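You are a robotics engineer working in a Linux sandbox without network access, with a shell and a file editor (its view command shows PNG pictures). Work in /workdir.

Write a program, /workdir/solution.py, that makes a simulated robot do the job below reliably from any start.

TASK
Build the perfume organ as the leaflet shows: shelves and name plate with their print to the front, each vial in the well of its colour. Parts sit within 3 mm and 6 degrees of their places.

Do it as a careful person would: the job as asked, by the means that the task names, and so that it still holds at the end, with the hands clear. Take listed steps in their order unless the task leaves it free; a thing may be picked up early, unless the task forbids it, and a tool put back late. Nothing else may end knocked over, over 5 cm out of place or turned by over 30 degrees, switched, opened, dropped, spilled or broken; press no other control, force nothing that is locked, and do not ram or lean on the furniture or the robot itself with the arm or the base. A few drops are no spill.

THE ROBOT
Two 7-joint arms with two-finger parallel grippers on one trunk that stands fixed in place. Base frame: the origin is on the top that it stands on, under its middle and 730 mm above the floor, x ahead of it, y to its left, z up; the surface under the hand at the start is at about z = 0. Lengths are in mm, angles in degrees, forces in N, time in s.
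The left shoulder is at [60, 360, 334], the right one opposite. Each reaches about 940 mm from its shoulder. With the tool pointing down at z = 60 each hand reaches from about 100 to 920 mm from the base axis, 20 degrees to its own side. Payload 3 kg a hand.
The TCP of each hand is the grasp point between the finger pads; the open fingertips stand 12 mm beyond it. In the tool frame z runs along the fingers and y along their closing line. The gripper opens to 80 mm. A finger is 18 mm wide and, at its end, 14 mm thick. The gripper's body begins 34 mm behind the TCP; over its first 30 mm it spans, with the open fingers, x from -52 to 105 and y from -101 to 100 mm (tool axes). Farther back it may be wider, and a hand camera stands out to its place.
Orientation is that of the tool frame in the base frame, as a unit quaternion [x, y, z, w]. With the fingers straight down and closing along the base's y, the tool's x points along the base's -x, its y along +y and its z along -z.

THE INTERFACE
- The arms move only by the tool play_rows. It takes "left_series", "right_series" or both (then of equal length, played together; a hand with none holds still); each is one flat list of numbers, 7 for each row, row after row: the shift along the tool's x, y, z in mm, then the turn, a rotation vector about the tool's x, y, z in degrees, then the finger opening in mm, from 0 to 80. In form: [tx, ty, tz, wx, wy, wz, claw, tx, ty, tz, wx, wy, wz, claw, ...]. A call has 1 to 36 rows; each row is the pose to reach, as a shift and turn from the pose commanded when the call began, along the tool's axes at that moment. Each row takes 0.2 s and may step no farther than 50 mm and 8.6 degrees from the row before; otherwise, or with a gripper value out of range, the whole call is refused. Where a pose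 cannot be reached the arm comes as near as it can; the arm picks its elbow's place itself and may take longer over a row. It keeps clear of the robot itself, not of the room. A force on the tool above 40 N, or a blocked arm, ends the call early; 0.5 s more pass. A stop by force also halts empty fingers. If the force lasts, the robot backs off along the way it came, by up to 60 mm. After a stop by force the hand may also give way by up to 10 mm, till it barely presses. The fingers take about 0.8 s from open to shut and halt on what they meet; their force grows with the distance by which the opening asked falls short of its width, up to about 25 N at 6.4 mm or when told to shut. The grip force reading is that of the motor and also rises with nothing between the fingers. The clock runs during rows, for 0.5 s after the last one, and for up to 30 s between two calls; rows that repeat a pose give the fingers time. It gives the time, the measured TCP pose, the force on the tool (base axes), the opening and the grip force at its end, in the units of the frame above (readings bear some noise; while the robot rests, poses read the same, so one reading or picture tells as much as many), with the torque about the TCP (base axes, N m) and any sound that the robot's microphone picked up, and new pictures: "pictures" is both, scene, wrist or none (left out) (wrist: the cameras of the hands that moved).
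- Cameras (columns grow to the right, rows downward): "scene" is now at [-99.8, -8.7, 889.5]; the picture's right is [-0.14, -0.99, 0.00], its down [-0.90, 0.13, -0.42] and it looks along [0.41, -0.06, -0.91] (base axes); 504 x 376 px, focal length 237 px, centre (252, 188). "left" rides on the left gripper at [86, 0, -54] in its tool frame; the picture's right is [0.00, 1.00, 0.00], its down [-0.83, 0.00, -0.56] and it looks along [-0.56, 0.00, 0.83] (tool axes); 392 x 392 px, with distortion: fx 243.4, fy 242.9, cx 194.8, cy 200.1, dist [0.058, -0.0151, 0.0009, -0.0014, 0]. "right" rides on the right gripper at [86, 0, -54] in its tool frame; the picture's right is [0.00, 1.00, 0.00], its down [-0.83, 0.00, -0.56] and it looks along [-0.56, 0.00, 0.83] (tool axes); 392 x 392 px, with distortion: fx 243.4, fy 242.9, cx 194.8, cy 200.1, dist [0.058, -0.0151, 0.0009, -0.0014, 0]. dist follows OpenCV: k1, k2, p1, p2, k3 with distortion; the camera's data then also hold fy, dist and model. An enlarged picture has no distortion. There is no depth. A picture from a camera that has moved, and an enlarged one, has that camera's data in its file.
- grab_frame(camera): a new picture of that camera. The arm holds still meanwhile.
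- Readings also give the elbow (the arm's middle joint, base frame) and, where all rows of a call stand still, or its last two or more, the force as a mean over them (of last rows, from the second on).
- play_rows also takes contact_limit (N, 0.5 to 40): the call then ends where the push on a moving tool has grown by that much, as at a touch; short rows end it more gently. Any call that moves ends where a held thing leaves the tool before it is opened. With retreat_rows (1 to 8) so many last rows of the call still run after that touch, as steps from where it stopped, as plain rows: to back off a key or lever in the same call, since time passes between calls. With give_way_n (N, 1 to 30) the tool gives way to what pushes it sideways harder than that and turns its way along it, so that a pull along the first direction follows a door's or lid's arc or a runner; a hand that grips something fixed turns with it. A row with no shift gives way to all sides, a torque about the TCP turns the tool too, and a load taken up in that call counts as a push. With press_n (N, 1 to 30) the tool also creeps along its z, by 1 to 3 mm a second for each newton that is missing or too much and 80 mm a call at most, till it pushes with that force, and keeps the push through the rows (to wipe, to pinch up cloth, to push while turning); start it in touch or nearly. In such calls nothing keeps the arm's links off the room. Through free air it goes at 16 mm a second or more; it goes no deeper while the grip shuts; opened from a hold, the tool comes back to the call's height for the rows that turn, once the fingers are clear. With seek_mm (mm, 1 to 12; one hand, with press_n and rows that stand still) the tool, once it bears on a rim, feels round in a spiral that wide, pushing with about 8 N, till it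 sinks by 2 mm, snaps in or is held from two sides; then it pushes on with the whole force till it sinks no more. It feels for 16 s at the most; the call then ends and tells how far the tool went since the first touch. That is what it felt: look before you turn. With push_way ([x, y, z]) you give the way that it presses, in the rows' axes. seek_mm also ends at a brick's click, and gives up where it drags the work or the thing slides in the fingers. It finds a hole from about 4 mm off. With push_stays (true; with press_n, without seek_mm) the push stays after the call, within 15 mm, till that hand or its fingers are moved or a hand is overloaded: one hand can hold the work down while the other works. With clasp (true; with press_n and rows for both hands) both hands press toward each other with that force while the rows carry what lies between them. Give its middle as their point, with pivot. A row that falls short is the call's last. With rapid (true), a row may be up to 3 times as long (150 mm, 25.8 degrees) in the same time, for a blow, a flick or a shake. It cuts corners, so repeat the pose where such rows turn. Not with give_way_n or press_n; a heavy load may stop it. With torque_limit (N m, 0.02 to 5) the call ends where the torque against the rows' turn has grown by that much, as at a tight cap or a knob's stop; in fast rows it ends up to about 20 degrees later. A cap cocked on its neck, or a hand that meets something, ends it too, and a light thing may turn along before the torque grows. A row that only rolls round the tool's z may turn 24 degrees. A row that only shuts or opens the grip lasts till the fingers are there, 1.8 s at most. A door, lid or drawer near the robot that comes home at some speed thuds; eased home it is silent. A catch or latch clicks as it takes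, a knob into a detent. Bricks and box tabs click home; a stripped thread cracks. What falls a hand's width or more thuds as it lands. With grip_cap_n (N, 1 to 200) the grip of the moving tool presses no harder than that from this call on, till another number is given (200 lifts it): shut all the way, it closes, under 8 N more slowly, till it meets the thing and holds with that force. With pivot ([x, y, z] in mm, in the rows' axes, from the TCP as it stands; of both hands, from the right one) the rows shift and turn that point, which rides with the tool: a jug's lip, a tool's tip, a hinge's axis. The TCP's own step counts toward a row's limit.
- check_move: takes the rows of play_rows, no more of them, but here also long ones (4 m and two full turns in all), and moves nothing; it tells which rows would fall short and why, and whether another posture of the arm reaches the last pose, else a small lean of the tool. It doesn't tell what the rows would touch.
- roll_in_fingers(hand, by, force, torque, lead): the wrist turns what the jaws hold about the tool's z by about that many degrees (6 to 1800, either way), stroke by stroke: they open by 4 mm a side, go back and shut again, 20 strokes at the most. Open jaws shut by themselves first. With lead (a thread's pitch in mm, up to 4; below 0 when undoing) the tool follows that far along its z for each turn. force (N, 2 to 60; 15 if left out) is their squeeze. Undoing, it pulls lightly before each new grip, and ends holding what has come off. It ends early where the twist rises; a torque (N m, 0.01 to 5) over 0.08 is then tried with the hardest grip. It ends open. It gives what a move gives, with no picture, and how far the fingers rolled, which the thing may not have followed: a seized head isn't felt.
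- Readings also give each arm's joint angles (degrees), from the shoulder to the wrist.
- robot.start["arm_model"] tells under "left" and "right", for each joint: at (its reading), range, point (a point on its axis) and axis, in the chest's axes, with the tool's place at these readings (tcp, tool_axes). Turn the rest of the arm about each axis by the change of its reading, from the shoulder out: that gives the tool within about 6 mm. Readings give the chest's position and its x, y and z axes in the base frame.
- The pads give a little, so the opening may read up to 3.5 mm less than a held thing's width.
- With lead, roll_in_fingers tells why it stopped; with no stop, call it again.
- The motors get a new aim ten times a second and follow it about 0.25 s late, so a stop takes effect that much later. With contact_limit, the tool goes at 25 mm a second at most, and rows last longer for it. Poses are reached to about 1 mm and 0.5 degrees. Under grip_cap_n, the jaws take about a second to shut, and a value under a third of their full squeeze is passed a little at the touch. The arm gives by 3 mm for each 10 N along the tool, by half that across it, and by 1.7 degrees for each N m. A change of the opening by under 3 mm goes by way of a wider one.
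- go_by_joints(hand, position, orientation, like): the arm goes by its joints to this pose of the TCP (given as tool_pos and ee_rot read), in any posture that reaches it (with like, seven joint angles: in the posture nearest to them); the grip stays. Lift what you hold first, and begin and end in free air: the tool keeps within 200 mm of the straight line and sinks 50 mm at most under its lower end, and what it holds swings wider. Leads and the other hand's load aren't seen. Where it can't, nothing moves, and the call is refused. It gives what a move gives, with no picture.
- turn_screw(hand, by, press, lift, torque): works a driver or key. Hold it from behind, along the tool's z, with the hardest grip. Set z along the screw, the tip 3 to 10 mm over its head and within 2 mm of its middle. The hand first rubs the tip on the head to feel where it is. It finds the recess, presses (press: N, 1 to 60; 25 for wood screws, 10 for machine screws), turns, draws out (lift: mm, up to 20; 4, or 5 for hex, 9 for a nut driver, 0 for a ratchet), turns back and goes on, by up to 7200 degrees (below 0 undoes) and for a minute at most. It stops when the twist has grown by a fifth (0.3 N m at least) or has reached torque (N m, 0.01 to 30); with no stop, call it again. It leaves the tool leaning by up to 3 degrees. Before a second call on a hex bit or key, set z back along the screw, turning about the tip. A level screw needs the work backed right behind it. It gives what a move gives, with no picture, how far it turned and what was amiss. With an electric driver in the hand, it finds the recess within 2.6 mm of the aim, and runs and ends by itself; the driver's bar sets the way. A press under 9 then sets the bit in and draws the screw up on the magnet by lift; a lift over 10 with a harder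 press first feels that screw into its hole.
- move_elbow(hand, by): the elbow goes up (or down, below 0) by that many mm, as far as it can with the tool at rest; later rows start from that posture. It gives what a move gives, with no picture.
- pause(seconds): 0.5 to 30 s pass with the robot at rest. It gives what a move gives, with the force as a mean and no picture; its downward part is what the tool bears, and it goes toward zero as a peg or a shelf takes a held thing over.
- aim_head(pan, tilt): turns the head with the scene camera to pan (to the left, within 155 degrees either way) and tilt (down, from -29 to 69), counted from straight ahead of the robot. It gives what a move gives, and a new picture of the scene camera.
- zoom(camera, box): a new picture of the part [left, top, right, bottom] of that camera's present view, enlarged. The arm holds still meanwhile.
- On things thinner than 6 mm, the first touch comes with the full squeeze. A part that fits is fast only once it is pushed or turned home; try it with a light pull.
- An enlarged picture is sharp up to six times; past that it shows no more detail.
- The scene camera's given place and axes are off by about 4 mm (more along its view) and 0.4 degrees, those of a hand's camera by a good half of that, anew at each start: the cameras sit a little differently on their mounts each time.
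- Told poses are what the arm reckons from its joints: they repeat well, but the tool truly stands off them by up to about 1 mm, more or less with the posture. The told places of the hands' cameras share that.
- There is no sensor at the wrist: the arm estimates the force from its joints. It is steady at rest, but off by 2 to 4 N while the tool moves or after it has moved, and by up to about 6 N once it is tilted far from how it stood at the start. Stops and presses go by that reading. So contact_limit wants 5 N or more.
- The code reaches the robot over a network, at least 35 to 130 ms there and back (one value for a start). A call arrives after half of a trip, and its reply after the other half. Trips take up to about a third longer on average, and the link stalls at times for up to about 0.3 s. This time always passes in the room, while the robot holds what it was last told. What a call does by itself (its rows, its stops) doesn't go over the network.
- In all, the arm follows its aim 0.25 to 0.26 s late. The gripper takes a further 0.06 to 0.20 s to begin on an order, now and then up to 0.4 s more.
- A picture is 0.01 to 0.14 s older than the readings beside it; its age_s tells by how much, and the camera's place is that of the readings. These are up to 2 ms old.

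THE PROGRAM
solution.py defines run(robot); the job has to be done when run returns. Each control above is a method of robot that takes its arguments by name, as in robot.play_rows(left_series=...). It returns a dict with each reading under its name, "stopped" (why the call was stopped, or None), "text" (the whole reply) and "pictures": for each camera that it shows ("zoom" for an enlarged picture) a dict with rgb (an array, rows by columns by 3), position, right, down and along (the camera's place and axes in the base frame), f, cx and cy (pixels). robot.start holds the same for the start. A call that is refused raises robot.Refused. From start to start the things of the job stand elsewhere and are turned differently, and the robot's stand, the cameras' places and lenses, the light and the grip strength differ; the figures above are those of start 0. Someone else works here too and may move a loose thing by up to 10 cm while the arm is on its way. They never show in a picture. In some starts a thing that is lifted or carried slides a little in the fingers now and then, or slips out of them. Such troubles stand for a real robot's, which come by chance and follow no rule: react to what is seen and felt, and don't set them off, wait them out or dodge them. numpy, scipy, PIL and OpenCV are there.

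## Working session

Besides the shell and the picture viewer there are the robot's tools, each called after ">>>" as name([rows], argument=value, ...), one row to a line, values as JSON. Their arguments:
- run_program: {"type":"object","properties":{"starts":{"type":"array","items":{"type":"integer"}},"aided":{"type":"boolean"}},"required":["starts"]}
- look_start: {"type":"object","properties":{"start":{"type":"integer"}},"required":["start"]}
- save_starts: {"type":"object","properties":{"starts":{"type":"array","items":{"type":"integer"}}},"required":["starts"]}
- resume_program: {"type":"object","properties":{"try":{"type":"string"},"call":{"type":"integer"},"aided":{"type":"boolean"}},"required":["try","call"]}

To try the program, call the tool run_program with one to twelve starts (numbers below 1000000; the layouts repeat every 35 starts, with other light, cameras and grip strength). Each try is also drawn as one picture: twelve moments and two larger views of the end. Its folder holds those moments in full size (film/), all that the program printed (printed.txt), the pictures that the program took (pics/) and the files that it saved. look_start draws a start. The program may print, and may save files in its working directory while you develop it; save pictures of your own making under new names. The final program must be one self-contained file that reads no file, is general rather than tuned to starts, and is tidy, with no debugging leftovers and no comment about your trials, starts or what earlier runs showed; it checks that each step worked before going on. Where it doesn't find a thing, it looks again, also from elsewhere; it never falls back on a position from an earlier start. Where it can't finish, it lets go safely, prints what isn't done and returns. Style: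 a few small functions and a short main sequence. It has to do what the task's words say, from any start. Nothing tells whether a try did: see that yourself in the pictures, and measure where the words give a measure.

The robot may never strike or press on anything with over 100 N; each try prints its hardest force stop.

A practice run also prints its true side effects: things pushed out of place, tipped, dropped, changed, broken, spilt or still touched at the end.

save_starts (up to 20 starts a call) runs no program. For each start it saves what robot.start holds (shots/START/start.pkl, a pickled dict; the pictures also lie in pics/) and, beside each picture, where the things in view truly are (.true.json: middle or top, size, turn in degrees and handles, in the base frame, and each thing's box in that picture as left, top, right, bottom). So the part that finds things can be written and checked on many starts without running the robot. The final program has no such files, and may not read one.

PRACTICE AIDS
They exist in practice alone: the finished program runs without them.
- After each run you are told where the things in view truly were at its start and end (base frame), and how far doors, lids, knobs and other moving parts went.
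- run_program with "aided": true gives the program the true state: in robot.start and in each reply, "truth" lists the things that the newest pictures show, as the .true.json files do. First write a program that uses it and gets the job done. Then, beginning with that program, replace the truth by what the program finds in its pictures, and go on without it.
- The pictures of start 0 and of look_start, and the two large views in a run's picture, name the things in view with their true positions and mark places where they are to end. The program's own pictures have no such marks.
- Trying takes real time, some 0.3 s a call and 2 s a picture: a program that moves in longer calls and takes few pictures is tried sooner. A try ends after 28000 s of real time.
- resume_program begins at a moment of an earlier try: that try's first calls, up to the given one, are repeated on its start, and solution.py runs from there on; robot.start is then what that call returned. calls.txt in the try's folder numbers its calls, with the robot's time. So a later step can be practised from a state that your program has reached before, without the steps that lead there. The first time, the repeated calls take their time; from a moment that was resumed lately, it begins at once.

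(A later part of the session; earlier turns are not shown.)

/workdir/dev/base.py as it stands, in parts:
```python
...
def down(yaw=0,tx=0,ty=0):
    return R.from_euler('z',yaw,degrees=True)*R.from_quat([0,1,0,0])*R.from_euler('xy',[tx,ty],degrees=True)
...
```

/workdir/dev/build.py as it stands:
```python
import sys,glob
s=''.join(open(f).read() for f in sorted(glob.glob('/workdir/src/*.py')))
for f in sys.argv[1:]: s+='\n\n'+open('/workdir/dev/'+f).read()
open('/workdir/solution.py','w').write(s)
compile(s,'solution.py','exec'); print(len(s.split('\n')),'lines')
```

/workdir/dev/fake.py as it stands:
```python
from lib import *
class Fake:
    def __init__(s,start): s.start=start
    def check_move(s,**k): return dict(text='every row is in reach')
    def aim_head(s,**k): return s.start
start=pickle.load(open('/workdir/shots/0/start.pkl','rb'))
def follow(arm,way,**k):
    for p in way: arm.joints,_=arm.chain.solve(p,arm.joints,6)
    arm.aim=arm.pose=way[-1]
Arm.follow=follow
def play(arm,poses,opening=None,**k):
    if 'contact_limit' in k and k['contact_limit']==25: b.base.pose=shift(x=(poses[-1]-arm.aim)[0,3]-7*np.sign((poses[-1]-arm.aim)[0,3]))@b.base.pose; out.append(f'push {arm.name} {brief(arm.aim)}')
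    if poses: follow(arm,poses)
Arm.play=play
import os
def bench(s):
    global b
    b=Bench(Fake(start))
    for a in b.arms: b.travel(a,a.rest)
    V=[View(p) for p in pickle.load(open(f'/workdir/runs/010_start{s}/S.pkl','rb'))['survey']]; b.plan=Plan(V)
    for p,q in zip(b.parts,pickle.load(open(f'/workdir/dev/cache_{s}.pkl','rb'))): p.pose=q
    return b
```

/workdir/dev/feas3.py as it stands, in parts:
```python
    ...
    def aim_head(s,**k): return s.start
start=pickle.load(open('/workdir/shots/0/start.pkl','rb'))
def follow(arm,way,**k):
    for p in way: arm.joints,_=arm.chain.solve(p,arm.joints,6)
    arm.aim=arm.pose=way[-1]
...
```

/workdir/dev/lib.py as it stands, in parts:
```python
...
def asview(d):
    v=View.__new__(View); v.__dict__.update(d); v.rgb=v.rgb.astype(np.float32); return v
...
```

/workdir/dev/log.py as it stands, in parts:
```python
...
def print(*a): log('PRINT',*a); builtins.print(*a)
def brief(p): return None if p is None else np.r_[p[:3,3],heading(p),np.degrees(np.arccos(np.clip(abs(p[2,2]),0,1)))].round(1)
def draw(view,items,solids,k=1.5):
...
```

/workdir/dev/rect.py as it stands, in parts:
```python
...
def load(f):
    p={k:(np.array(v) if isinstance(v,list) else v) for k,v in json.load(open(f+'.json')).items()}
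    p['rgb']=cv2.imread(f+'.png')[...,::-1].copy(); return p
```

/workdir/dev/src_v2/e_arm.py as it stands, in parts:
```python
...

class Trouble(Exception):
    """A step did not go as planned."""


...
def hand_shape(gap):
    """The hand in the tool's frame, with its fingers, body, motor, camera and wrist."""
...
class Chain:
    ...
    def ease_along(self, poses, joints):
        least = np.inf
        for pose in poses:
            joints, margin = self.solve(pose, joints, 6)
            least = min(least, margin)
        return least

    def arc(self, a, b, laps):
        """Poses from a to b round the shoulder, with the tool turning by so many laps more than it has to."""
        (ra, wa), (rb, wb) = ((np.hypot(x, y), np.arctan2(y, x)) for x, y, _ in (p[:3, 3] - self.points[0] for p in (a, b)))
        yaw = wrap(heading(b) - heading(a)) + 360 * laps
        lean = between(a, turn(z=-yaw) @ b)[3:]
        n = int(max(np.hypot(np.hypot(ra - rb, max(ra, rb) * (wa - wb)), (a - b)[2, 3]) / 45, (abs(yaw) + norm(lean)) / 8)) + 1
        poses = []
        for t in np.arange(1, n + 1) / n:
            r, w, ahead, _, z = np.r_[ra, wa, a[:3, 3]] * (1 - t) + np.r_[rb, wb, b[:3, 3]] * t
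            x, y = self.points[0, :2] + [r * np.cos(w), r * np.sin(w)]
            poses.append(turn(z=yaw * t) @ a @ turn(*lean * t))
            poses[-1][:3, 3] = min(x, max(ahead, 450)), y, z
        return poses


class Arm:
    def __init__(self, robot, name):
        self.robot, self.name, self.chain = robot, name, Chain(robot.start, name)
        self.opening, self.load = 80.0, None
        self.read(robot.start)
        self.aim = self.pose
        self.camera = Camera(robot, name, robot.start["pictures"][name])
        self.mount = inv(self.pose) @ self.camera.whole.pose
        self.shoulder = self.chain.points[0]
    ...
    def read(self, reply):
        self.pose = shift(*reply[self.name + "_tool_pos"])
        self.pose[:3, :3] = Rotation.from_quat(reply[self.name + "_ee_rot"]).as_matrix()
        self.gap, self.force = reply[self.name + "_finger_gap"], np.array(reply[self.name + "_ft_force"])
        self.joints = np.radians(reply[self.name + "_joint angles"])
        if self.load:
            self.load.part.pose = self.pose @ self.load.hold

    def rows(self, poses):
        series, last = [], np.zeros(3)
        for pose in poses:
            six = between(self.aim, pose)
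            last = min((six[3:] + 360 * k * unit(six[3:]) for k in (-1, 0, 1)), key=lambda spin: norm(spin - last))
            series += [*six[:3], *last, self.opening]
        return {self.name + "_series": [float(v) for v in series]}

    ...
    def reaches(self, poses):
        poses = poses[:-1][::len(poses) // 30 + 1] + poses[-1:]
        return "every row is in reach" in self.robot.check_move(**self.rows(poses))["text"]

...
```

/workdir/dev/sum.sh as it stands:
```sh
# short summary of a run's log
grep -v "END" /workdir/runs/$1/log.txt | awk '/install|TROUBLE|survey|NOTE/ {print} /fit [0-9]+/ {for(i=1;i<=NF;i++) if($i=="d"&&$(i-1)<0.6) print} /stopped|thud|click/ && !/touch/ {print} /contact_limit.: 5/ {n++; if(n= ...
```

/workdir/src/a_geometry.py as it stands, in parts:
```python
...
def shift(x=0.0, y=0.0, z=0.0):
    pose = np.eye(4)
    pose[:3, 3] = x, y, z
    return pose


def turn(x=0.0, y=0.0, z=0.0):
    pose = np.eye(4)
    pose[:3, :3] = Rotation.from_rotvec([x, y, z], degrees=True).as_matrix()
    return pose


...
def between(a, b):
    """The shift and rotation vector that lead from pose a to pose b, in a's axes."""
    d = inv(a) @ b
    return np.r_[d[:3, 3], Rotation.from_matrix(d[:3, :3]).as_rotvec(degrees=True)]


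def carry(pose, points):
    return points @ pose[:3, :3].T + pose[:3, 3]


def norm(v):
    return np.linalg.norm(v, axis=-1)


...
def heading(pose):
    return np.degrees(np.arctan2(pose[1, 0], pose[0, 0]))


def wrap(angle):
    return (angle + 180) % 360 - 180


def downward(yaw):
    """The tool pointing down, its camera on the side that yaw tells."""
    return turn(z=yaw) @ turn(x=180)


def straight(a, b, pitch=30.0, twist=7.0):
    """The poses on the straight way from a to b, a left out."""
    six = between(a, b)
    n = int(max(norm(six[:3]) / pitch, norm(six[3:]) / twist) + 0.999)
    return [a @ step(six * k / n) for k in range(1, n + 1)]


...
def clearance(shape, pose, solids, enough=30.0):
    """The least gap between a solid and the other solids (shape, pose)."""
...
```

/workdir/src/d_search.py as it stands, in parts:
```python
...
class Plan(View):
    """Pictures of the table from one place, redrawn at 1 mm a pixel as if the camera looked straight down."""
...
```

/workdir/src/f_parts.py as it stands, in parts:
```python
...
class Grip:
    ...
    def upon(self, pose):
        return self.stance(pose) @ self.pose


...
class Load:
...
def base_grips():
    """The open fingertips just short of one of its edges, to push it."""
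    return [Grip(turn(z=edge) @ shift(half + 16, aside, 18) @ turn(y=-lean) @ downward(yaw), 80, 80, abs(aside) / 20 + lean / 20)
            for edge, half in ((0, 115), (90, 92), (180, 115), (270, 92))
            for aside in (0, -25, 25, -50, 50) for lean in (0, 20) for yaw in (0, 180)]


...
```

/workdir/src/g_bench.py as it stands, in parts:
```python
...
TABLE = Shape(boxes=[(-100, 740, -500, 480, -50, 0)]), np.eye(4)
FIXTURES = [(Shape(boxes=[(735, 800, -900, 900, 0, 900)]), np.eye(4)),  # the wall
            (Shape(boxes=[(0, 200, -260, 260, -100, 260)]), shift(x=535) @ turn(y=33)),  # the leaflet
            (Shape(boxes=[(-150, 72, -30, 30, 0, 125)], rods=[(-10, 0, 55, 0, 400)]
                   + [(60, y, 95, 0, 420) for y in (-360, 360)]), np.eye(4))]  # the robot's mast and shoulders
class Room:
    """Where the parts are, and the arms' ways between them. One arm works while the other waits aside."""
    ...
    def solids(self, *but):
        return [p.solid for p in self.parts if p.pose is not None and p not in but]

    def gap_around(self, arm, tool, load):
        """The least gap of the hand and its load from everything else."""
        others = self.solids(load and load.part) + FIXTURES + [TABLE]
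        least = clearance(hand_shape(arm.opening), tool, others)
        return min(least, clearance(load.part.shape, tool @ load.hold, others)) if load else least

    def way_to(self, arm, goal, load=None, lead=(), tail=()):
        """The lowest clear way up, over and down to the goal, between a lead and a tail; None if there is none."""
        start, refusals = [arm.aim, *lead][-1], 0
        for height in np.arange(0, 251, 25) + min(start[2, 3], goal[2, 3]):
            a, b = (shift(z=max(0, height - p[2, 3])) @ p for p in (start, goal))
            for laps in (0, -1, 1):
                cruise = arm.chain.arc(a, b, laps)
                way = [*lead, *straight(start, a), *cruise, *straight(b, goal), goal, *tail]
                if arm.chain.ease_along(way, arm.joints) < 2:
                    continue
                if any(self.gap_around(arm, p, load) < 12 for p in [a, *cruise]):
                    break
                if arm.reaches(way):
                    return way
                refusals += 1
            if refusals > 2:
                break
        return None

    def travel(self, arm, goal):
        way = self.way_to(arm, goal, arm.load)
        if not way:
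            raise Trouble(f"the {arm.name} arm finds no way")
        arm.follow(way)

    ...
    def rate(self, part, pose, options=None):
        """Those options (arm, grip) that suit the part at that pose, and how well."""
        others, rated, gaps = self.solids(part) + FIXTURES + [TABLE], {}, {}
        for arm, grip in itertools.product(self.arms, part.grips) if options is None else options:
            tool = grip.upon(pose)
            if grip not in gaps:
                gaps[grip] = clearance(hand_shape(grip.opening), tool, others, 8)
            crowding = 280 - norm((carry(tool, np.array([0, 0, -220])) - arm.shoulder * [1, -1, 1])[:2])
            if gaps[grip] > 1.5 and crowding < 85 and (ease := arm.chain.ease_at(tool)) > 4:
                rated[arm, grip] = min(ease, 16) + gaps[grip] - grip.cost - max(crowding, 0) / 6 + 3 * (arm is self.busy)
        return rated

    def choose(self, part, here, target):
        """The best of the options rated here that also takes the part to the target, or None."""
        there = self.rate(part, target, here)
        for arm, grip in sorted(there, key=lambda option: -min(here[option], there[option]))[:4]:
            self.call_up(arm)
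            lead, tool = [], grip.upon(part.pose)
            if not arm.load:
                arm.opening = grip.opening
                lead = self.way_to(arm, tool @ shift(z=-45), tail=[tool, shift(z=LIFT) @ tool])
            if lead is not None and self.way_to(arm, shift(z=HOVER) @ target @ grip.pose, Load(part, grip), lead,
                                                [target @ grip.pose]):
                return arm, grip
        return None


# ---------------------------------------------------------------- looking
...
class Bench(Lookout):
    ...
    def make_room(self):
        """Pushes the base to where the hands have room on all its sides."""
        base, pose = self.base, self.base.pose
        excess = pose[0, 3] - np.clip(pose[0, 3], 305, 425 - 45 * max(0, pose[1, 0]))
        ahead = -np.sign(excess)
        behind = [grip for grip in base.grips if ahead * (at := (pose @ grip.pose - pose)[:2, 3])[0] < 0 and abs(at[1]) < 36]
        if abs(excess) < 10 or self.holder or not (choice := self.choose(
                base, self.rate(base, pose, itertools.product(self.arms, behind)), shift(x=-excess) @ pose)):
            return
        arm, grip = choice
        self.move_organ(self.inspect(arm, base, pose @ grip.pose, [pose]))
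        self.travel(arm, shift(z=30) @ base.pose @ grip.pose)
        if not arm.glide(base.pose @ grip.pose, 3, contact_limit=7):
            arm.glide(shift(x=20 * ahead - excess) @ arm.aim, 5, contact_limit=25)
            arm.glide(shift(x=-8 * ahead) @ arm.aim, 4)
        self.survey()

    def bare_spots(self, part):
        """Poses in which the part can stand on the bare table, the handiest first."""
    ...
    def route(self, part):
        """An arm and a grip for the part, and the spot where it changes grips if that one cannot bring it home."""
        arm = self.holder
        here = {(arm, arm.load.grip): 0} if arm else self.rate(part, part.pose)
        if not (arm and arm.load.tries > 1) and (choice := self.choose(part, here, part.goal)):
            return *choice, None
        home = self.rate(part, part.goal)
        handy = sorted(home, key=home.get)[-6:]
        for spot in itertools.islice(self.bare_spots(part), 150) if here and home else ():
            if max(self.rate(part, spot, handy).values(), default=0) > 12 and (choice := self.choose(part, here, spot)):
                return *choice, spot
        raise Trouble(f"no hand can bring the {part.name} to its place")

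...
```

```bash
cd /workdir && cat > dev/ed.py <<'EOF'
def sub(f,a,b):
    f='/workdir/'+f; s=open(f).read(); assert s.count(a)==1,(f,a,s.count(a)); open(f,'w').write(s.replace(a,b))
def between_marks(f,a,b,new):
    f='/workdir/'+f; s=open(f).read(); i=s.index(a); j=s.index(b,i) if b else len(s); open(f,'w').write(s[:i]+new+s[j:])
A,B,C,D,E,F,G=('src/'+n+'.py' for n in('a_geometry','b_kit','c_fit','d_search','e_arm','f_parts','g_bench'))
EOF
cd dev && python3 - <<'EOF'
from ed import *
between_marks(G,'    def gap_around','    def way_to','''    def is_clear(self, arm, tool, load, fixtures):
        """Whether the hand and its load stay well off everything else."""
        others = self.solids(load and load.part) + fixtures + [TABLE]
        moving = [(hand_shape(arm.opening), tool)] + ([(load.part.shape, tool @ load.hold)] if load else [])
        return all(clearance(shape, pose, others, 12) >= 12 for shape, pose in moving)

''')
sub(G,"if any(self.gap_around(arm, p, load) < 12 for p in [a, *cruise]):","if not (self.is_clear(arm, a, load, []) and all(self.is_clear(arm, p, load, FIXTURES) for p in cruise)):")
sub(G,'''or None."""
        there = self.rate''','''or None. Those that fail
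        are marked down."""
        there = self.rate''')
sub(G,'''                return arm, grip
        return None
''','''                return arm, grip
            here[arm, grip] -= 15 if lead is not None else 100
        return None
''')
between_marks(G,"        for spot in itertools.islice(self.bare_spots(part), 150) if here","        raise Trouble(f\"no hand",'''        spots = (spot for spot in itertools.islice(self.bare_spots(part), 200 if here and home else 0)
                 if max(self.rate(part, spot, handy).values(), default=0) > 12 and self.rate(part, spot, here))
        for spot in itertools.islice(spots, 10):
            if choice := self.choose(part, here, spot):
                return *choice, spot
''')
sub(G,"abs(at[1]) < 36","abs(at[1]) < 50")
sub(F,"for aside in (0, -25, 25, -50, 50) for lean in (0, 20)","for aside in (0, -30, 30, -60, 60) for lean in (0, 23)")
sub(F,"abs(aside) / 20 + lean / 20","(abs(aside) + lean) / 15")
EOF
(timeout 500 python3 feas3.py 6 5 14 15 > /tmp/a.txt 2>&1 & timeout 500 python3 feas3.py 10 12 19 > /tmp/b.txt 2>&1; wait; cat /tmp/a.txt /tmp/b.txt)
```

```text
6 [214.72  12.59 -81.77] 16s push left [107.83  -2.87  19.07   8.23 176.39   0.  ]; name plate l1 [450.  80. -90.] 0s
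5 [410.64  -9.18  95.74] 24s push left [ 518.09    1.63   16.59 -174.26  180.      0.  ]; cream shelf r3 False 6s
14 [401.1    3.44 -86.89] 20s teal shelf r34 [240. -40. -90.] 7s
15 [347.74 -12.86  21.29] 17s 
Traceback (most recent call last):
  File "/workdir/dev/feas3.py", line 33, in <module>
    b.travel(arm,shift(z=85)@(p.goal if spot is None else spot)@g.pose)
    ~~~~~~~~^^^^^^^^^^^^^^^^^^^^^^^^^^^^^^^^^^^^^^^^^^^^^^^^^^^^^^^^^^^
  File "/workdir/src/g_bench.py", line 57, in travel
    raise Trouble(f"the {arm.name} arm finds no way")
lib.Trouble: the right arm finds no way
```

```bash
cd /workdir/dev && cat > t18.py <<'EOF'
from fake import *
b=bench(10)
for p in b.parts[1:]:
    arm,g,spot=b.route(p); print(p.name,arm.name,p.grips.index(g),spot is not None and brief(spot),np.degrees(arm.joints).round())
    goal=shift(z=85)@(p.goal if spot is None else spot)@g.pose
    try: b.travel(arm,goal)
    except Trouble:
        for h in (0,100,200):
            a,bb=(shift(z=max(0,h+goal[2,3]-q[2,3]))@q for q in (arm.aim,goal))
            for laps in (0,-1,1):
                c=arm.chain.arc(a,bb,laps); print(h,laps,len(c),arm.chain.ease_along(c+straight(bb,goal),arm.joints),b.is_clear(arm,a,None,[]),[int(b.is_clear(arm,q,None,FIXTURES)) for q in c])
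        print(brief(goal)); break
    p.pose=p.seat; p.done=True
EOF
python3 t18.py
```

```text
left side right 1 False [-57. -17. -12. 124.  -4.  73.  -7.]
right side right 1 False [  37.   27.   13.  105.    8.   63. -142.]
cream shelf right 20 [240. -40.   0.  90.   0.   0.] [-63. -17.  -7. 124.  -2.  73.  -8.]
0 0 25 -28.05412399233438 True [1, 1, 1, 1, 1, 1, 1, 1, 1, 1, 1, 1, 1, 1, 1, 1, 1, 1, 1, 1, 1, 1, 1, 1, 1]
0 -1 29 -676.83765430075 True [1, 1, 1, 1, 1, 1, 1, 1, 1, 1, 1, 1, 1, 1, 1, 1, 1, 1, 1, 1, 1, 1, 1, 1, 1, 1, 1, 1, 1]
0 1 67 -441.5013859973095 True [1, 1, 1, 1, 1, 1, 1, 1, 1, 1, 1, 1, 1, 1, 1, 1, 1, 1, 1, 1, 1, 1, 1, 1, 1, 1, 1, 1, 1, 1, 1, 1, 1, 1, 1, 1, 1, 1, 1, 1, 1, 1, 1, 1, 1, 1, 1, 1, 1, 1, 1, 1, 1, 1, 1, 1, 1, 1, 1, 1, 1, 1, 1, 1, 1, 1, 1]
100 0 24 -48.8722068329295 True [1, 1, 1, 1, 1, 1, 1, 1, 1, 1, 1, 1, 1, 1, 1, 1, 1, 1, 1, 1, 1, 1, 1, 1]
100 -1 29 -779.9231177189077 True [1, 1, 1, 1, 1, 1, 1, 1, 1, 1, 1, 1, 1, 1, 1, 1, 1, 1, 1, 1, 1, 1, 1, 1, 1, 1, 1, 1, 1]
100 1 67 -744.9745901841657 True [1, 1, 1, 1, 1, 1, 1, 1, 1, 1, 1, 1, 1, 1, 1, 1, 1, 1, 1, 1, 1, 1, 1, 1, 1, 1, 1, 1, 1, 1, 1, 1, 1, 1, 1, 1, 1, 1, 1, 1, 1, 1, 1, 1, 1, 1, 1, 1, 1, 1, 1, 1, 1, 1, 1, 1, 1, 1, 1, 1, 1, 1, 1, 1, 1, 1, 1]
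200 0 24 -49.45515151158285 True [1, 1, 1, 1, 1, 1, 1, 1, 1, 1, 1, 1, 1, 1, 1, 1, 1, 1, 1, 1, 1, 1, 1, 1]
200 -1 29 -802.7982644604273 True [1, 1, 1, 1, 1, 1, 1, 1, 1, 1, 1, 1, 1, 1, 1, 1, 1, 1, 1, 1, 1, 1, 1, 1, 1, 1, 1, 1, 1]
200 1 67 -738.6748575230288 True [1, 1, 1, 1, 1, 1, 1, 1, 1, 1, 1, 1, 1, 1, 1, 1, 1, 1, 1, 1, 1, 1, 1, 1, 1, 1, 1, 1, 1, 1, 1, 1, 1, 1, 1, 1, 1, 1, 1, 1, 1, 1, 1, 1, 1, 1, 1, 1, 1, 1, 1, 1, 1, 1, 1, 1, 1, 1, 1, 1, 1, 1, 1, 1, 1, 1, 1]
[240.   -85.   103.   -90.   177.27   0.  ]
```

```bash
cd /workdir/dev && python3 - <<'EOF'
from ed import *
between_marks(E,'    def arc(','class Arm:','''    def arc(self, a, b, laps):
        """Poses from a to b, the wrist going round the shoulder and the tool turning so many laps more than it has to."""
        (ra, wa), (rb, wb) = ((np.hypot(x, y), np.arctan2(y, x)) for x, y, _ in (carry(p, WRIST) - self.points[0] for p in (a, b)))
        yaw = wrap(heading(b) - heading(a)) + 360 * laps
        lean = between(a, turn(z=-yaw) @ b)[3:]
        n = int(max(norm([ra - rb, max(ra, rb) * (wa - wb), (a - b)[2, 3]]) / 38, (abs(yaw) + norm(lean)) / 7.5)) + 1
        poses = []
        for t in np.arange(1, n + 1) / n:
            r, w, ahead, _, z = np.r_[ra, wa, a[:3, 3]] * (1 - t) + np.r_[rb, wb, b[:3, 3]] * t
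            pose = turn(z=yaw * t) @ a @ turn(*lean * t)
            x, y, _ = self.points[0] + [r * np.cos(w), r * np.sin(w), 0] - pose[:3, :3] @ WRIST
            pose[:3, 3] = min(x, max(ahead, 450)), y, z
            poses += straight([a, *poses][-1], pose, 48, 8.3)
        return poses or [b]


''')
sub(E,'class Trouble(','WRIST = np.array([0, 0, -220.0])  # in the tool\'s frame\n\n\nclass Trouble(')
sub(G,'np.array([0, 0, -220])','WRIST')
EOF
cat > t18.py <<'EOF'
from fake import *
b=bench(10)
_w=Room.way_to
def w(self,arm,goal,load=None,lead=(),tail=()):
    r=_w(self,arm,goal,load,lead,tail)
    if r is None:
        start=[arm.aim,*lead][-1]; print(' fail',arm.name,load and load.part.grips.index(load.grip),brief(start),brief(goal))
        for h in (0,100,200):
            a,bb=(shift(z=max(0,h+min(start[2,3],goal[2,3])-q[2,3]))@q for q in (start,goal))
            for laps in (0,-1,1):
                c=arm.chain.arc(a,bb,laps); e=[round(arm.chain.ease_along(x,arm.joints)) for x in ([*lead,*straight(start,a),*c],[*lead,*straight(start,a),*c,*straight(bb,goal),*tail])]
                if e[0]>-100: print('   ',h,laps,e,b.is_clear(arm,a,load,[]),''.join(str(int(b.is_clear(arm,q,load,FIXTURES))) for q in c))
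    return r
Room.way_to=w
for p in b.parts[1:4]:
    arm,g,spot=b.route(p); print(p.name,arm.name,p.grips.index(g),spot is not None and brief(spot),np.degrees(arm.joints).round())
    goal=shift(z=85)@(p.goal if spot is None else spot)@g.pose
    b.travel(arm,goal)
    p.pose=p.seat; p.done=True
EOF
python3 t18.py 2>&1 | head -60
```

```text
left side right 1 False [-58. -17. -11. 124.  -3.  73.  -7.]
right side right 1 False [  37.   27.   13.  105.    8.   63. -142.]
 fail right 18 [227.94 332.16  56.95 120.97 167.98  -1.16] [439.4   56.09 176.02 -83.33 169.14   0.  ]
    0 0 [25, 25] True 0000000111111111111111
    100 0 [22, 22] True 0000000111111111111111
    200 0 [18, 18] True 0000000111111111111111
 fail right 38 [247.63 297.36  58.08 120.97 167.98  -1.16] [434.75  95.82 176.02 -83.33 169.14   0.  ]
    0 0 [27, 27] True 0000000111111111111111
    100 0 [24, 24] True 0000000111111111111111
    200 0 [21, 21] True 0000000111111111111111
 fail right 36 [247.63 297.36  58.08 120.15 175.86  -0.47] [434.75  95.82 176.02 -83.33 177.27   0.  ]
    0 0 [11, 11] True 0000000011111111111111
    100 0 [8, 8] True 0000000011111111111111
    200 0 [2, 2] True 0000000011111111111111
 fail left 38 [247.63 297.36  58.08 120.97 167.98  -1.16] [434.75  95.82 176.02 -83.33 169.14   0.  ]
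    0 0 [6, 6] True 0000000111101111111111
    100 0 [4, 4] True 0000000111111111111111
    200 0 [4, 4] True 0000000111111111111111
    200 -1 [-11, -11] True 1111111111111111111111111111
cream shelf right 20 [240. -40.   0.  90.   0.   0.] [-62. -17.  -7. 124.  -2.  73.  -8.]
 fail right None [ 220. -800.  420.  120.  180.   -0.] [240.   -85.   103.   -90.   177.27   0.  ]
    0 0 [-28, -28] True 1111111111111111111111111111
    100 0 [-41, -49] True 111111111111111111111111111
    200 0 [4, -50] True 111111111111111111111111111
Traceback (most recent call last):
  File "/workdir/dev/t18.py", line 18, in <module>
    b.travel(arm,goal)
    ~~~~~~~~^^^^^^^^^^
  File "/workdir/src/g_bench.py", line 57, in travel
    raise Trouble(f"the {arm.name} arm finds no way")
lib.Trouble: the right arm finds no way
```

```bash
cd /workdir/dev && cat > t19.py <<'EOF'
from fake import *
b=bench(10); cv2.imwrite('m.png',draw(b.plan,b.solids(),k=1)[...,::-1])
EOF
python3 t19.py
```

```text
(no output)
```

View /workdir/dev/m.png

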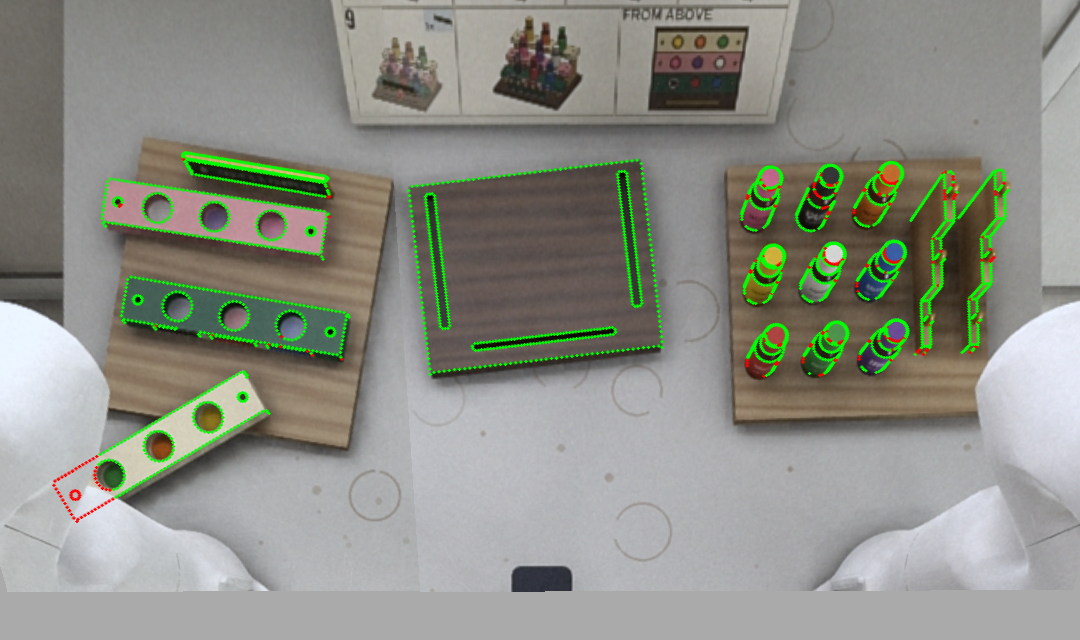

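```bash
cd /workdir/dev && python3 - <<'EOF'
from ed import *
between_marks(G,'    def way_to','    def travel','''    def way_to(self, arm, goal, load=None, lead=(), tail=()):
        """The lowest clear way up, over and down to the goal, between a lead and a tail; None if there is none.
        If need be, it first draws the load away from the robot."""
        start, refusals = [arm.aim, *lead][-1], 0
        for away, rise in itertools.product((0, 90) if load else [0], range(0, 251, 25)):
            a, b = (shift(z=max(0, rise + min(start[2, 3], goal[2, 3]) - p[2, 3])) @ p for p in (start, goal))
            for laps in (0, -1, 1) if refusals < 3 and self.is_clear(arm, a, load, []) else ():
                out, cruise = straight(a, shift(x=away) @ a), arm.chain.arc(shift(x=away) @ a, b, laps)
                way = [*lead, *straight(start, a), *out, *cruise, *straight(b, goal), goal, *tail]
                if arm.chain.ease_along(way, arm.joints) < 2:
                    continue
                if not all(self.is_clear(arm, p, load, FIXTURES) for p in out[1:] + cruise):
                    break
                if arm.reaches(way):
                    return way
                refusals += 1
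        return None

''')
sub(E,'''            least = min(least, margin)
''','''            if (least := min(least, margin)) < 0:
                break
''')
s=open('feas3.py').read()
s=s.replace("            b.travel(arm,shift(z=85)@(p.goal if spot is None else spot)@g.pose)\n","""            b.travel(arm,g.upon(p.pose)@shift(z=-45)); follow(arm,[g.upon(p.pose),shift(z=30)@g.upon(p.pose)]); arm.load=Load(p,g)
            b.travel(arm,shift(z=70)@(p.goal if spot is None else spot)@g.pose); arm.load=None
""")
open('feas3.py','w').write(s)
EOF
(timeout 500 python3 feas3.py 6 5 14 15 3 > /tmp/a.txt 2>&1 & timeout 500 python3 feas3.py 10 12 19 4 8 > /tmp/b.txt 2>&1; wait; cat /tmp/a.txt /tmp/b.txt)
```

```text
6 [214.72  12.59 -81.77] 21s push left [107.83  -2.87  19.07   8.23 176.39   0.  ]; name plate l1 [450.  80. -90.] 1s
5 [410.64  -9.18  95.74] 25s push left [ 518.09    1.63   16.59 -174.26  180.      0.  ]
14 [401.1    3.44 -86.89] 25s teal shelf r10 [240. -40.  90.] 3s
15 [347.74 -12.86  21.29] 20s 
3 [336.33 -37.1    0.88] 18s 
10 [385.03   4.43 -83.33] 27s cream shelf r20 [240. -40.  90.] 12s
12 [417.63 -25.5  -84.29] 13s 
19 [402.36  -2.82 -91.51] 15s 
4 [376.49 -18.46 -89.72] 13s 
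8 [ 311.74  -28.24 -167.06] 17s right side r5 [480.   0.   0.] 2s
```

```bash
cd /workdir && python3 dev/build.py log.py
```

```text
1287 lines
```

>>> run_program(starts=[6,10])

```text
start 6: the program ran to its end; ended at 789 s after 577 calls; force stops 0; side effects: none; picture: runs/022_start6/film.png
truly, at the start (base frame, mm): organ base middle [211.0, 8.0, 8.0], turned -82.0 degrees; stepped side middle [355.0, -333.0, 52.0], turned -88.0 degrees; stepped side middle [357.0, -379.0, 52.0], turned -88.0 degrees; green organ shelf middle [328.0, 299.0, 20.0], turned -81.0 degrees; black essence vial middle [423.0, -227.0, 43.0], turned -88.0 degrees; red essence vial middle [277.0, -178.0, 43.0], turned -88.0 degrees; blue essence vial middle [353.0, -285.0, 43.0], turned -88.0 degrees; pink organ shelf middle [390.0, 348.0, 20.0], turned -86.0 degrees; pink essence vial middle [421.0, -172.0, 43.0], turned -88.0 degrees; purple essence vial middle [281.0, -288.0, 43.0], turned -88.0 degrees; white essence vial middle [351.0, -230.0, 43.0], turned -88.0 degrees; cream organ shelf middle [259.0, 288.0, 20.0], turned -81.0 degrees; yellow essence vial middle [349.0, -175.0, 43.0], turned -88.0 degrees; orange essence vial middle [425.0, -282.0, 43.0], turned -88.0 degrees; green essence vial middle [279.0, -233.0, 43.0], turned -88.0 degrees; name plate middle [467.0, 321.0, 21.0], turned -81.0 degrees
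truly, at the end (base frame, mm): organ base middle [311.0, 12.0, 8.0], turned -82.0 degrees; stepped side middle [313.0, 108.0, 54.0], turned -82.0 degrees; green organ shelf middle [283.0, 8.0, 40.0], turned -82.0 degrees; black essence vial middle [276.0, 64.0, 72.0], turned -81.0 degrees; red essence vial middle [283.0, 8.0, 72.0], turned -82.0 degrees; blue essence vial middle [292.0, -47.0, 72.0], turned -82.0 degrees; pink organ shelf middle [326.0, 14.0, 68.0], turned -82.0 degrees; pink essence vial middle [318.0, 70.0, 100.0], turned -85.0 degrees; purple essence vial middle [325.0, 15.0, 100.0], turned -81.0 degrees; white essence vial middle [334.0, -41.0, 100.0], turned -82.0 degrees; cream organ shelf middle [371.0, 20.0, 96.0], turned -82.0 degrees; yellow essence vial middle [363.0, 76.0, 128.0], turned -82.0 degrees; orange essence vial middle [371.0, 20.0, 128.0], turned -82.0 degrees; green essence vial middle [379.0, -34.0, 128.0], turned -82.0 degrees; name plate middle [467.0, 321.0, 21.0], turned -81.0 degrees
no hand can bring the name plate to its place
no hand can bring the name plate to its place
no hand can bring the name plate to its place
no hand can bring the name plate to its place
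no hand can bring the name plate to its place
not done: ['name plate']

start 10: the program ran to its end; ended at 586 s after 379 calls; force stops 0; side effects: none; picture: runs/022_start10/film.png
truly, at the start (base frame, mm): organ base middle [388.0, 6.0, 8.0], turned -83.0 degrees; stepped side middle [368.0, -369.0, 52.0], turned -88.0 degrees; stepped side middle [370.0, -415.0, 52.0], turned -88.0 degrees; green organ shelf middle [333.0, 299.0, 20.0], turned -100.0 degrees; black essence vial middle [436.0, -264.0, 43.0], turned -88.0 degrees; red essence vial middle [291.0, -214.0, 43.0], turned -88.0 degrees; blue essence vial middle [366.0, -321.0, 43.0], turned -88.0 degrees; pink organ shelf middle [430.0, 318.0, 20.0], turned 81.0 degrees; pink essence vial middle [434.0, -209.0, 43.0], turned -88.0 degrees; purple essence vial middle [294.0, -324.0, 43.0], turned -88.0 degrees; white essence vial middle [364.0, -266.0, 43.0], turned -88.0 degrees; cream organ shelf middle [209.0, 373.0, 17.0], turned 118.0 degrees; yellow essence vial middle [363.0, -211.0, 43.0], turned -88.0 degrees; orange essence vial middle [438.0, -319.0, 43.0], turned -88.0 degrees; green essence vial middle [293.0, -269.0, 43.0], turned -88.0 degrees; name plate middle [471.0, 275.0, 21.0], turned -100.0 degrees
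truly, at the end (base frame, mm): organ base middle [389.0, 6.0, 8.0], turned -83.0 degrees; stepped side middle [393.0, 103.0, 54.0], turned -83.0 degrees; green organ shelf middle [360.0, 3.0, 40.0], turned -83.0 degrees; black essence vial middle [436.0, -264.0, 43.0], turned -88.0 degrees; red essence vial middle [290.0, -214.0, 43.0], turned -88.0 degrees; blue essence vial middle [366.0, -321.0, 43.0], turned -88.0 degrees; pink organ shelf middle [405.0, 8.0, 68.0], turned -83.0 degrees; pink essence vial middle [434.0, -209.0, 43.0], turned -88.0 degrees; purple essence vial middle [294.0, -324.0, 43.0], turned -88.0 degrees; white essence vial middle [364.0, -266.0, 43.0], turned -88.0 degrees; cream organ shelf middle [449.0, 14.0, 96.0], turned -83.0 degrees; yellow essence vial middle [443.0, 69.0, 128.0], turned -82.0 degrees; orange essence vial middle [449.0, 13.0, 128.0], turned -83.0 degrees; green essence vial middle [292.0, -268.0, 43.0], turned -86.0 degrees; name plate middle [471.0, 275.0, 21.0], turned -100.0 degrees; label roll middle [-30.0, 820.0, 195.0], turned 90.0 degrees
stopped in row 3 (left hand): the held thing left the tool; the commanded pose is now the measured one
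the left arm falls short
the left arm falls short
the left arm falls short
the left arm falls short
not done: ['green vial', 'pink vial', 'purple vial', 'white vial', 'black vial', 'red vial', 'blue vial', 'name plate']
```

```bash
cd /workdir; sh dev/sum.sh 022_start6 150 | grep -v "seen\|install" | tail -22; grep -n "check:" runs/022_start6/log.txt | cut -c1-210 | tail -8; echo; sed -n '/install green/,$p' runs/022_start10/log.txt | cut -c1-230 | head -44
```

```text
  17   14 #11 survey 1
  95   64 #29 survey 2
 137   74 #36   NOTE base [315.   16.8   1.3 -81.6   0. ] True
 402  258 #174   fit 39 left side 0.00 d [-0.  0.  0.  0.  0. -0.] at [313.  108.7   4.6 -81.2   0.3]
 452  293 #209   fit 52 left side 0.00 d [-0. -0.  0.  0.  0.  0.] at [313.1 108.7   5.7 -81.1   0.2]
1000  635 #547 survey 3
1087  647 #554 survey 4
1172  683 #561 survey 5
1254  718 #568 survey 6

 590  380 #307 install green vial
 590  380 #307 route green vial
 592  380 #309   -> left [ 0.  0. 63. -0. -0. 90.] 
 599  387 #312     l 5  [289.6, -236.4, 155.8] gap 34.1 F [-0.1, -0.6, -0.8]  err [-0.3 -0.1 -0. ]
 601  388 #315     l 3  [291.5, -305.5, 155.8] gap 34.1 F [-0.1, -0.9, -0.7]  err [-0.6  0.7 -0.3]
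 602  388 #316   fit 76 green vial 0.95 d [-1.68  1.97  1.13 -0.17  0.02 -0.02] at [ 293.2 -269.7    9.1  -88.2    0.2]
 603  388 #318 pick left green vial
 604  390 #320     l 3  [293.9, -269.7, 117.1] gap 34.1 F [-1.2, -1.1, -0.8]  err [ 0.9 -0.3 -0. ]
 605  390 #321   fit 77 green vial 0.95 d [-0.08  0.    0.26  0.01  0.02 -0.  ] at [ 293.2 -269.7    9.4  -88.2    0.2]
 607  392 #322     l 5  [292.6, -269.9, 86.7] gap 34.1 F [0.1, -0.8, 0.2]  err [-0.5 -0.5  0.3]
 609  394 #323     l 7 {'contact_limit': 7} [292.8, -270.0, 72.5] gap 34.1 F [-0.5, -1.0, -1.4]  err [-0.3 -0.5  0.1]
 611  395 #324     l 2  [293.8, -270.1, 72.6] gap 20.1 F [-0.3, -1.2, -1.0]  err [ 0.9 -0.4  0.2]
 615  397 #325     l 6  [293.7, -269.6, 102.7] gap 14.6 F [-0.7, -1.0, -0.7]  err [0.3 0.3 0.2]
 615  397 #325 put left
 616  398 #327     l 10  [319.2, -246.3, 117.0] gap 0.0 F [0.2, 0.1, -0.1] stopped in row 3 (left hand): the held thing left the tool; the commanded pose is now the measured one err [-137.4 -203.8 -110.7]
 616  398 #327 PRINT stopped in row 3 (left hand): the held thing left the tool; the commanded pose is now the measured one
 617  399 #328     l 2  [318.1, -246.6, 116.9] gap 0.0 F [0.4, -0.6, -0.3]  err [-1.1 -0.3 -0.1]
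 617  399 #328 survey 2
 629  410 #331     l 16  [220.8, 800.1, 420.9] gap 0.0 F [-0.8, -0.2, -0.6]  err [0.8 0.1 0.9]
 653  410 #335   NOTE green vial [ 290.6 -270.9    7.8  -90.     0.2] False
 653  410 #335 install green vial
 653  410 #335 route green vial
 672  410 #337   -> left [  0.   0.  63.  -0.   0. -90.] 
 685  443 #340     l 12  [355.5, -268.9, 168.5] gap 34.1 F [-1.1, -0.8, -1.4] left hand out of reach, approached as far as the arm can: row 10 (row 10: the arm would meet the other arm; short by 37.0 mm and 1.0 degrees) err [64.9 
 685  443 #340 PRINT the left arm falls short
 685  443 #340 survey 3
 698  454 #343     l 9  [219.7, 799.9, 419.8] gap 34.1 F [0.1, -1.2, 0.4]  err [-0.3 -0.1 -0.2]
 721  454 #347 install green vial
 721  454 #347 route green vial
 740  454 #349   -> left [  0.   0.  63.  -0.   0. -90.] 
 753  486 #352     l 12  [352.9, -269.5, 166.4] gap 34.1 F [-0.1, -1.0, -0.9] left hand out of reach, approached as far as the arm can: row 10 (row 10: the arm would meet the other arm; short by 36.0 mm and 1.0 degrees) err [62.3 
 753  486 #352 PRINT the left arm falls short
 753  486 #352 survey 4
 763  497 #355     l 9  [220.0, 798.5, 419.7] gap 34.1 F [-1.5, -1.5, -0.9]  err [ 0.  -1.5 -0.3]
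 786  497 #359 install green vial
 786  497 #359 route green vial
 804  497 #361   -> left [  0.   0.  63.  -0.   0. -90.] 
 816  528 #364     l 12  [352.8, -270.5, 167.9] gap 34.1 F [-0.5, -1.1, -0.6] left hand out of reach, approached as far as the arm can: row 10 (row 10: the arm would meet the other arm; short by 36.0 mm and 1.0 degrees) err [62.2 
 816  528 #364 PRINT the left arm falls short
 816  528 #364 survey 5
 826  539 #367     l 10  [219.4, 800.1, 420.2] gap 34.1 F [-0.4, -0.3, -1.0]  err [-0.6  0.1  0.2]
 854  539 #371 install green vial
 854  539 #371 route green vial
 873  539 #373   -> left [  0.   0.  63.  -0.   0. -90.] 
```

```bash
cd /workdir && sed -n '335,342p' runs/022_start10/calls.txt | cut -c1-420; grep -c . runs/022_start10/calls.txt; grep -h "check:" runs/02*/log.txt | sed 's/.*check: //; s/[0-9.]\+/N/g' | sort | uniq -c | sort -rn | head
```

```text
335 410.1 s zoom
336 432.0 s check_move
337 432.1 s check_move
338 432.3 s check_move
339 440.0 s play_rows
340 442.6 s play_rows
341 442.7 s check_move
342 451.3 s play_rows
379
      4 left hand would fall short: row N (row N: the arm would meet the other arm; short by N mm and N degrees; another posture of the arm reaches the last pose)
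      1 left hand would fall short: row N, N, N, N, N, N (row N: the arm would meet the other arm; short by N mm and N degrees; no clear posture reaches the last pose from here; it does with the t
      1 left hand would fall short: row N, N, N (row N: the arm would meet the other arm; short by N mm and N degrees; another posture of the arm reaches the last pose)
      1 left hand would fall short: row N, N (row N: the arm would meet the other arm; short by N mm and N degrees; another posture of the arm reaches the last pose)
```

```bash
cd /workdir/dev && cat >> fake.py <<'EOF'
def from_run(run,k,which='after'):
    global b
    b=Bench(Fake(start))
    for a in b.arms: b.travel(a,a.rest)
    d=pickle.load(open(f'/workdir/runs/{run}/plan{k}.pkl','rb')); b.plan=Plan([asview(v) for v in d['views']])
    for p in b.parts: p.pose,p.done,_=d[which][p.name]
    b.by={p.name:p for p in b.parts}
    return b
def verbose():
    _w=Room.way_to
    def w(self,arm,goal,load=None,lead=(),tail=()):
        t=time.time(); r=_w(self,arm,goal,load,lead,tail); start=[arm.aim,*lead][-1]
        print(' ok' if r else ' fail',arm.name,load and load.part.grips.index(load.grip),brief(start)[:4],brief(goal)[:4],'%.1fs'%(time.time()-t),r and (len(r),round(arm.chain.ease_along(r,arm.joints))))
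        if r is None:
            for h in (0,100,200):
                a,bb=(shift(z=max(0,h+min(start[2,3],goal[2,3])-q[2,3]))@q for q in (start,goal))
                for laps in (0,-1,1):
                    c=arm.chain.arc(a,bb,laps); e=[round(arm.chain.ease_along(x,arm.joints)) for x in ([*lead,*straight(start,a),*c],[*lead,*straight(start,a),*c,*straight(bb,goal),*tail])]
                    if e[0]>0: print('   ',h,laps,e,self.is_clear(arm,a,load,[]),''.join(str(int(self.is_clear(arm,q,load,FIXTURES))) for q in c))
        return r
    Room.way_to=w
def options(b,p):
    here=b.rate(p,p.pose); home=b.rate(p,p.goal)
    print('here',[(a.name[0],p.grips.index(g),round(v)) for (a,g),v in here.items()]); print('home',[(a.name[0],p.grips.index(g),round(v)) for (a,g),v in home.items()])
EOF
cat > t18.py <<'EOF'
from fake import *
b=from_run('022_start10',2); verbose(); p=b.by['green vial']; options(b,p)
arm,g,spot=b.route(p); print(arm.name,p.grips.index(g),spot)
print('--- plate'); b=from_run('022_start6',3); p=b.by['name plate']; options(b,p); print(brief(p.pose),brief(p.goal))
try: print(b.route(p))
except Trouble as e: print(e)
EOF
python3 t18.py 2>&1 | head -70; sed -n '/install name/,+3p' ../runs/022_start6/log.txt | head -5
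```

```text
here [('l', 0, 18), ('l', 1, 18), ('l', 2, 13), ('l', 3, 13), ('l', 4, 12), ('l', 5, 12), ('l', 6, 17), ('l', 8, 10), ('l', 10, 11), ('r', 6, 8), ('r', 8, 0), ('r', 10, 3)]
home [('l', 0, 24), ('l', 1, 24), ('l', 2, 17), ('l', 3, 17), ('l', 4, 17), ('l', 5, 17), ('l', 6, 17), ('l', 7, 17), ('l', 8, 14), ('l', 9, 11), ('l', 10, 10), ('l', 11, 14), ('r', 0, 24), ('r', 1, 24), ('r', 2, 17), ('r', 3, 17), ('r', 4, 17), ('r', 5, 17), ('r', 6, 17), ('r', 7, 17), ('r', 8, 14), ('r', 9, 11), ('r', 10, 10), ('r', 11, 14)]
 ok left None [ 220.  800.  420. -120.] [ 290.57 -271.22  115.84 -180.  ] 0.2s (49, 22)
 ok left 0 [ 290.58 -271.07  100.84 -180.  ] [ 455.86  -41.95  227.5  -172.96] 0.1s (60, 22)
left 0 None
--- plate
 ok left None [622.7 180.3 335.8 180. ] [ 220.  800.  420. -120.] 0.0s (26, 38)
 ok right None [ 447.8  -334.9   265.7  -179.89] [ 220. -800.  420.  120.] 0.0s (18, 22)
here [('l', 1, 24)]
home [('l', 0, 11), ('r', 0, 13)]
[472.01 328.96   3.12 -80.99  -0.31  -0.35] [240.39   1.25  11.72 -81.84  12.     0.  ]
 ok left None [ 220.  800.  420. -120.] [458.04 419.5   75.86 -80.78] 0.0s (17, 25)
 fail left 1 [461.82 394.39  68.71 -80.78] [150.  66. 106. -90.] 3.2s None
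    0 0 [7, 4] True 111111100000000111
no hand can bring the name plate to its place
 994  635 #546 install name plate
 994  635 #546 route name plate
1000  635 #547 PRINT no hand can bring the name plate to its place
1000  635 #547 survey 3
1059  647 #553 install name plate
```

```bash
cd /workdir && cat > dev/m_probe.py <<'EOF'
def run(robot):
    np.set_printoptions(suppress=True,precision=1,linewidth=200)
    room=Room(robot)
    for a in room.arms: room.travel(a,a.rest)
    ims=[robot.aim_head(pan=p,tilt=35)['pictures']['scene']['rgb'] for p in (80,-80)]
    cv2.imwrite('room.png',np.hstack(ims)[...,::-1])
    if not PROBE: return
    arm=room.arms[0]; arm.opening=34
    tool=shift(290.6,-270.9,71)@turn(z=-90)@downward(-90)
    way=room.way_to(arm,shift(z=85)@tool@shift(0,-35))
    sub=way[:-1][::len(way)//30+1]+way[-1:]
    print(len(way),robot.check_move(**arm.rows(sub))['text'][:400])
    print(arm.play(way[:36]),arm.pose[:3,3],np.degrees(arm.joints))
    print(robot.check_move(**arm.rows(way[36:]))['text'][:400])
    for p in way[36:]:
        r=robot.play_rows(**arm.rows([p])); arm.read(r); arm.aim=p if 'out of reach' not in r['text'] else arm.pose
        print(p[:3,3],round(heading(p)),arm.pose[:3,3],np.degrees(arm.joints),r['left_elbow'],'out of reach' in r['text'])
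        if 'out of reach' in r['text']: break
    print(np.degrees(room.arms[1].joints),r['right_elbow'])
    robot.aim_head(pan=-30,tilt=60)
PROBE=True
EOF
python3 dev/build.py m_probe.py
```

```text
1229 lines
```

>>> run_program(starts=[10], aided=true)

```text
start 10: the program ran to its end; ended at 35 s after 23 calls; force stops 0; side effects: none; picture: runs/023_start10/film.png
truly, at the start (base frame, mm): organ base middle [388.0, 6.0, 8.0], turned -83.0 degrees; stepped side middle [368.0, -369.0, 52.0], turned -88.0 degrees; stepped side middle [370.0, -415.0, 52.0], turned -88.0 degrees; green organ shelf middle [333.0, 299.0, 20.0], turned -100.0 degrees; black essence vial middle [436.0, -264.0, 43.0], turned -88.0 degrees; red essence vial middle [291.0, -214.0, 43.0], turned -88.0 degrees; blue essence vial middle [366.0, -321.0, 43.0], turned -88.0 degrees; pink organ shelf middle [430.0, 318.0, 20.0], turned 81.0 degrees; pink essence vial middle [434.0, -209.0, 43.0], turned -88.0 degrees; purple essence vial middle [294.0, -324.0, 43.0], turned -88.0 degrees; white essence vial middle [364.0, -266.0, 43.0], turned -88.0 degrees; cream organ shelf middle [209.0, 373.0, 17.0], turned 118.0 degrees; yellow essence vial middle [363.0, -211.0, 43.0], turned -88.0 degrees; orange essence vial middle [438.0, -319.0, 43.0], turned -88.0 degrees; green essence vial middle [293.0, -269.0, 43.0], turned -88.0 degrees; name plate middle [471.0, 275.0, 21.0], turned -100.0 degrees
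truly, at the end (base frame, mm): organ base middle [388.0, 6.0, 8.0], turned -83.0 degrees; stepped side middle [370.0, -415.0, 52.0], turned -88.0 degrees; green organ shelf middle [333.0, 299.0, 20.0], turned -100.0 degrees; red essence vial middle [291.0, -214.0, 43.0], turned -88.0 degrees; pink organ shelf middle [430.0, 318.0, 20.0], turned 81.0 degrees; purple essence vial middle [294.0, -324.0, 43.0], turned -88.0 degrees; cream organ shelf middle [209.0, 373.0, 17.0], turned 118.0 degrees; green essence vial middle [293.0, -269.0, 43.0], turned -88.0 degrees; name plate middle [471.0, 275.0, 21.0], turned -100.0 degrees; essence board middle [366.0, -311.0, 7.0], turned -88.0 degrees; organ leaflet middle [631.0, -21.0, 133.0], turned -90.0 degrees
truly, parts that move: label printer lid turns from 0 (shut) to 110 (open) degrees: -0 at the start, -0 to -0 on the way, -0 at the end
48 every row is in reach
None [450.3 -39.2 216.7] [ 23.3  11.   22.8 123.5  -6.   46.7  64. ]
every row is in reach
[450.  -68.5 212.1] -167 [449.4 -68.3 211.7] [ 25.2  14.8  23.2 119.6  -7.7  47.   65.9] [185.3, 265.0, 620.0] False
[450.  -97.3 206.5] -169 [450.  -97.7 206.6] [ 27.4  18.9  23.2 114.7  -9.7  48.1  67.7] [198.9, 251.1, 608.0] False
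[ 450.  -125.2  200.9] -170 [ 450.3 -124.6  201.1] [ 29.6  22.8  23.1 110.  -11.3  49.3  68.9] [210.9, 237.1, 596.0] False
[ 450.  -152.1  195.3] -171 [ 450.  -151.8  195.1] [ 31.9  26.9  23.  104.8 -12.9  50.7  69.5] [221.9, 222.0, 582.0] False
[ 450.  -178.   189.7] -172 [ 449.8 -177.2  190. ] [ 34.1  30.6  22.7  99.8 -14.1  52.2  70.4] [229.2, 206.8, 566.9] False
[ 440.9 -202.7  184.1] -174 [ 440.7 -202.3  184. ] [ 36.6  33.8  22.6  95.6 -15.1  53.4  71.2] [233.1, 192.1, 554.2] False
[ 413.6 -226.2  178.5] -175 [ 413.4 -225.8  179.2] [ 39.7  35.   22.7  94.5 -16.3  53.4  73.6] [227.1, 180.1, 549.0] False
[ 384.8 -248.3  172.8] -176 [ 384.7 -247.5  173. ] [ 42.6  36.5  23.1  93.2 -16.9  53.5  75.5] [222.1, 168.1, 542.9] False
[ 354.6 -269.   167.2] -177 [ 355.1 -268.9  167.7] [ 45.5  38.1  23.4  91.5 -17.5  53.8  77.3] [214.8, 155.1, 536.1] False
[ 323.2 -288.3  161.6] -179 [ 323. -288.  162.] [ 48.6  39.6  23.6  90.  -18.2  54.1  79.1] [207.0, 143.0, 529.1] False
[ 290.6 -305.9  156. ] -180 [ 290.4 -305.6  156.2] [ 42.4  44.9  36.3  87.9 -29.9  57.   87.2] [226.9, 142.0, 511.1] False
[ 290.6 -305.9  156. ] -180 [ 290.6 -305.6  156.4] [ 42.4  44.8  36.3  87.9 -29.8  57.   87.2] [226.9, 142.0, 511.1] False
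[-33.1 -20.2 -32.4 123.6 -10.9  73.8  -0.9] [-1.1, -373.0, 655.0]
```

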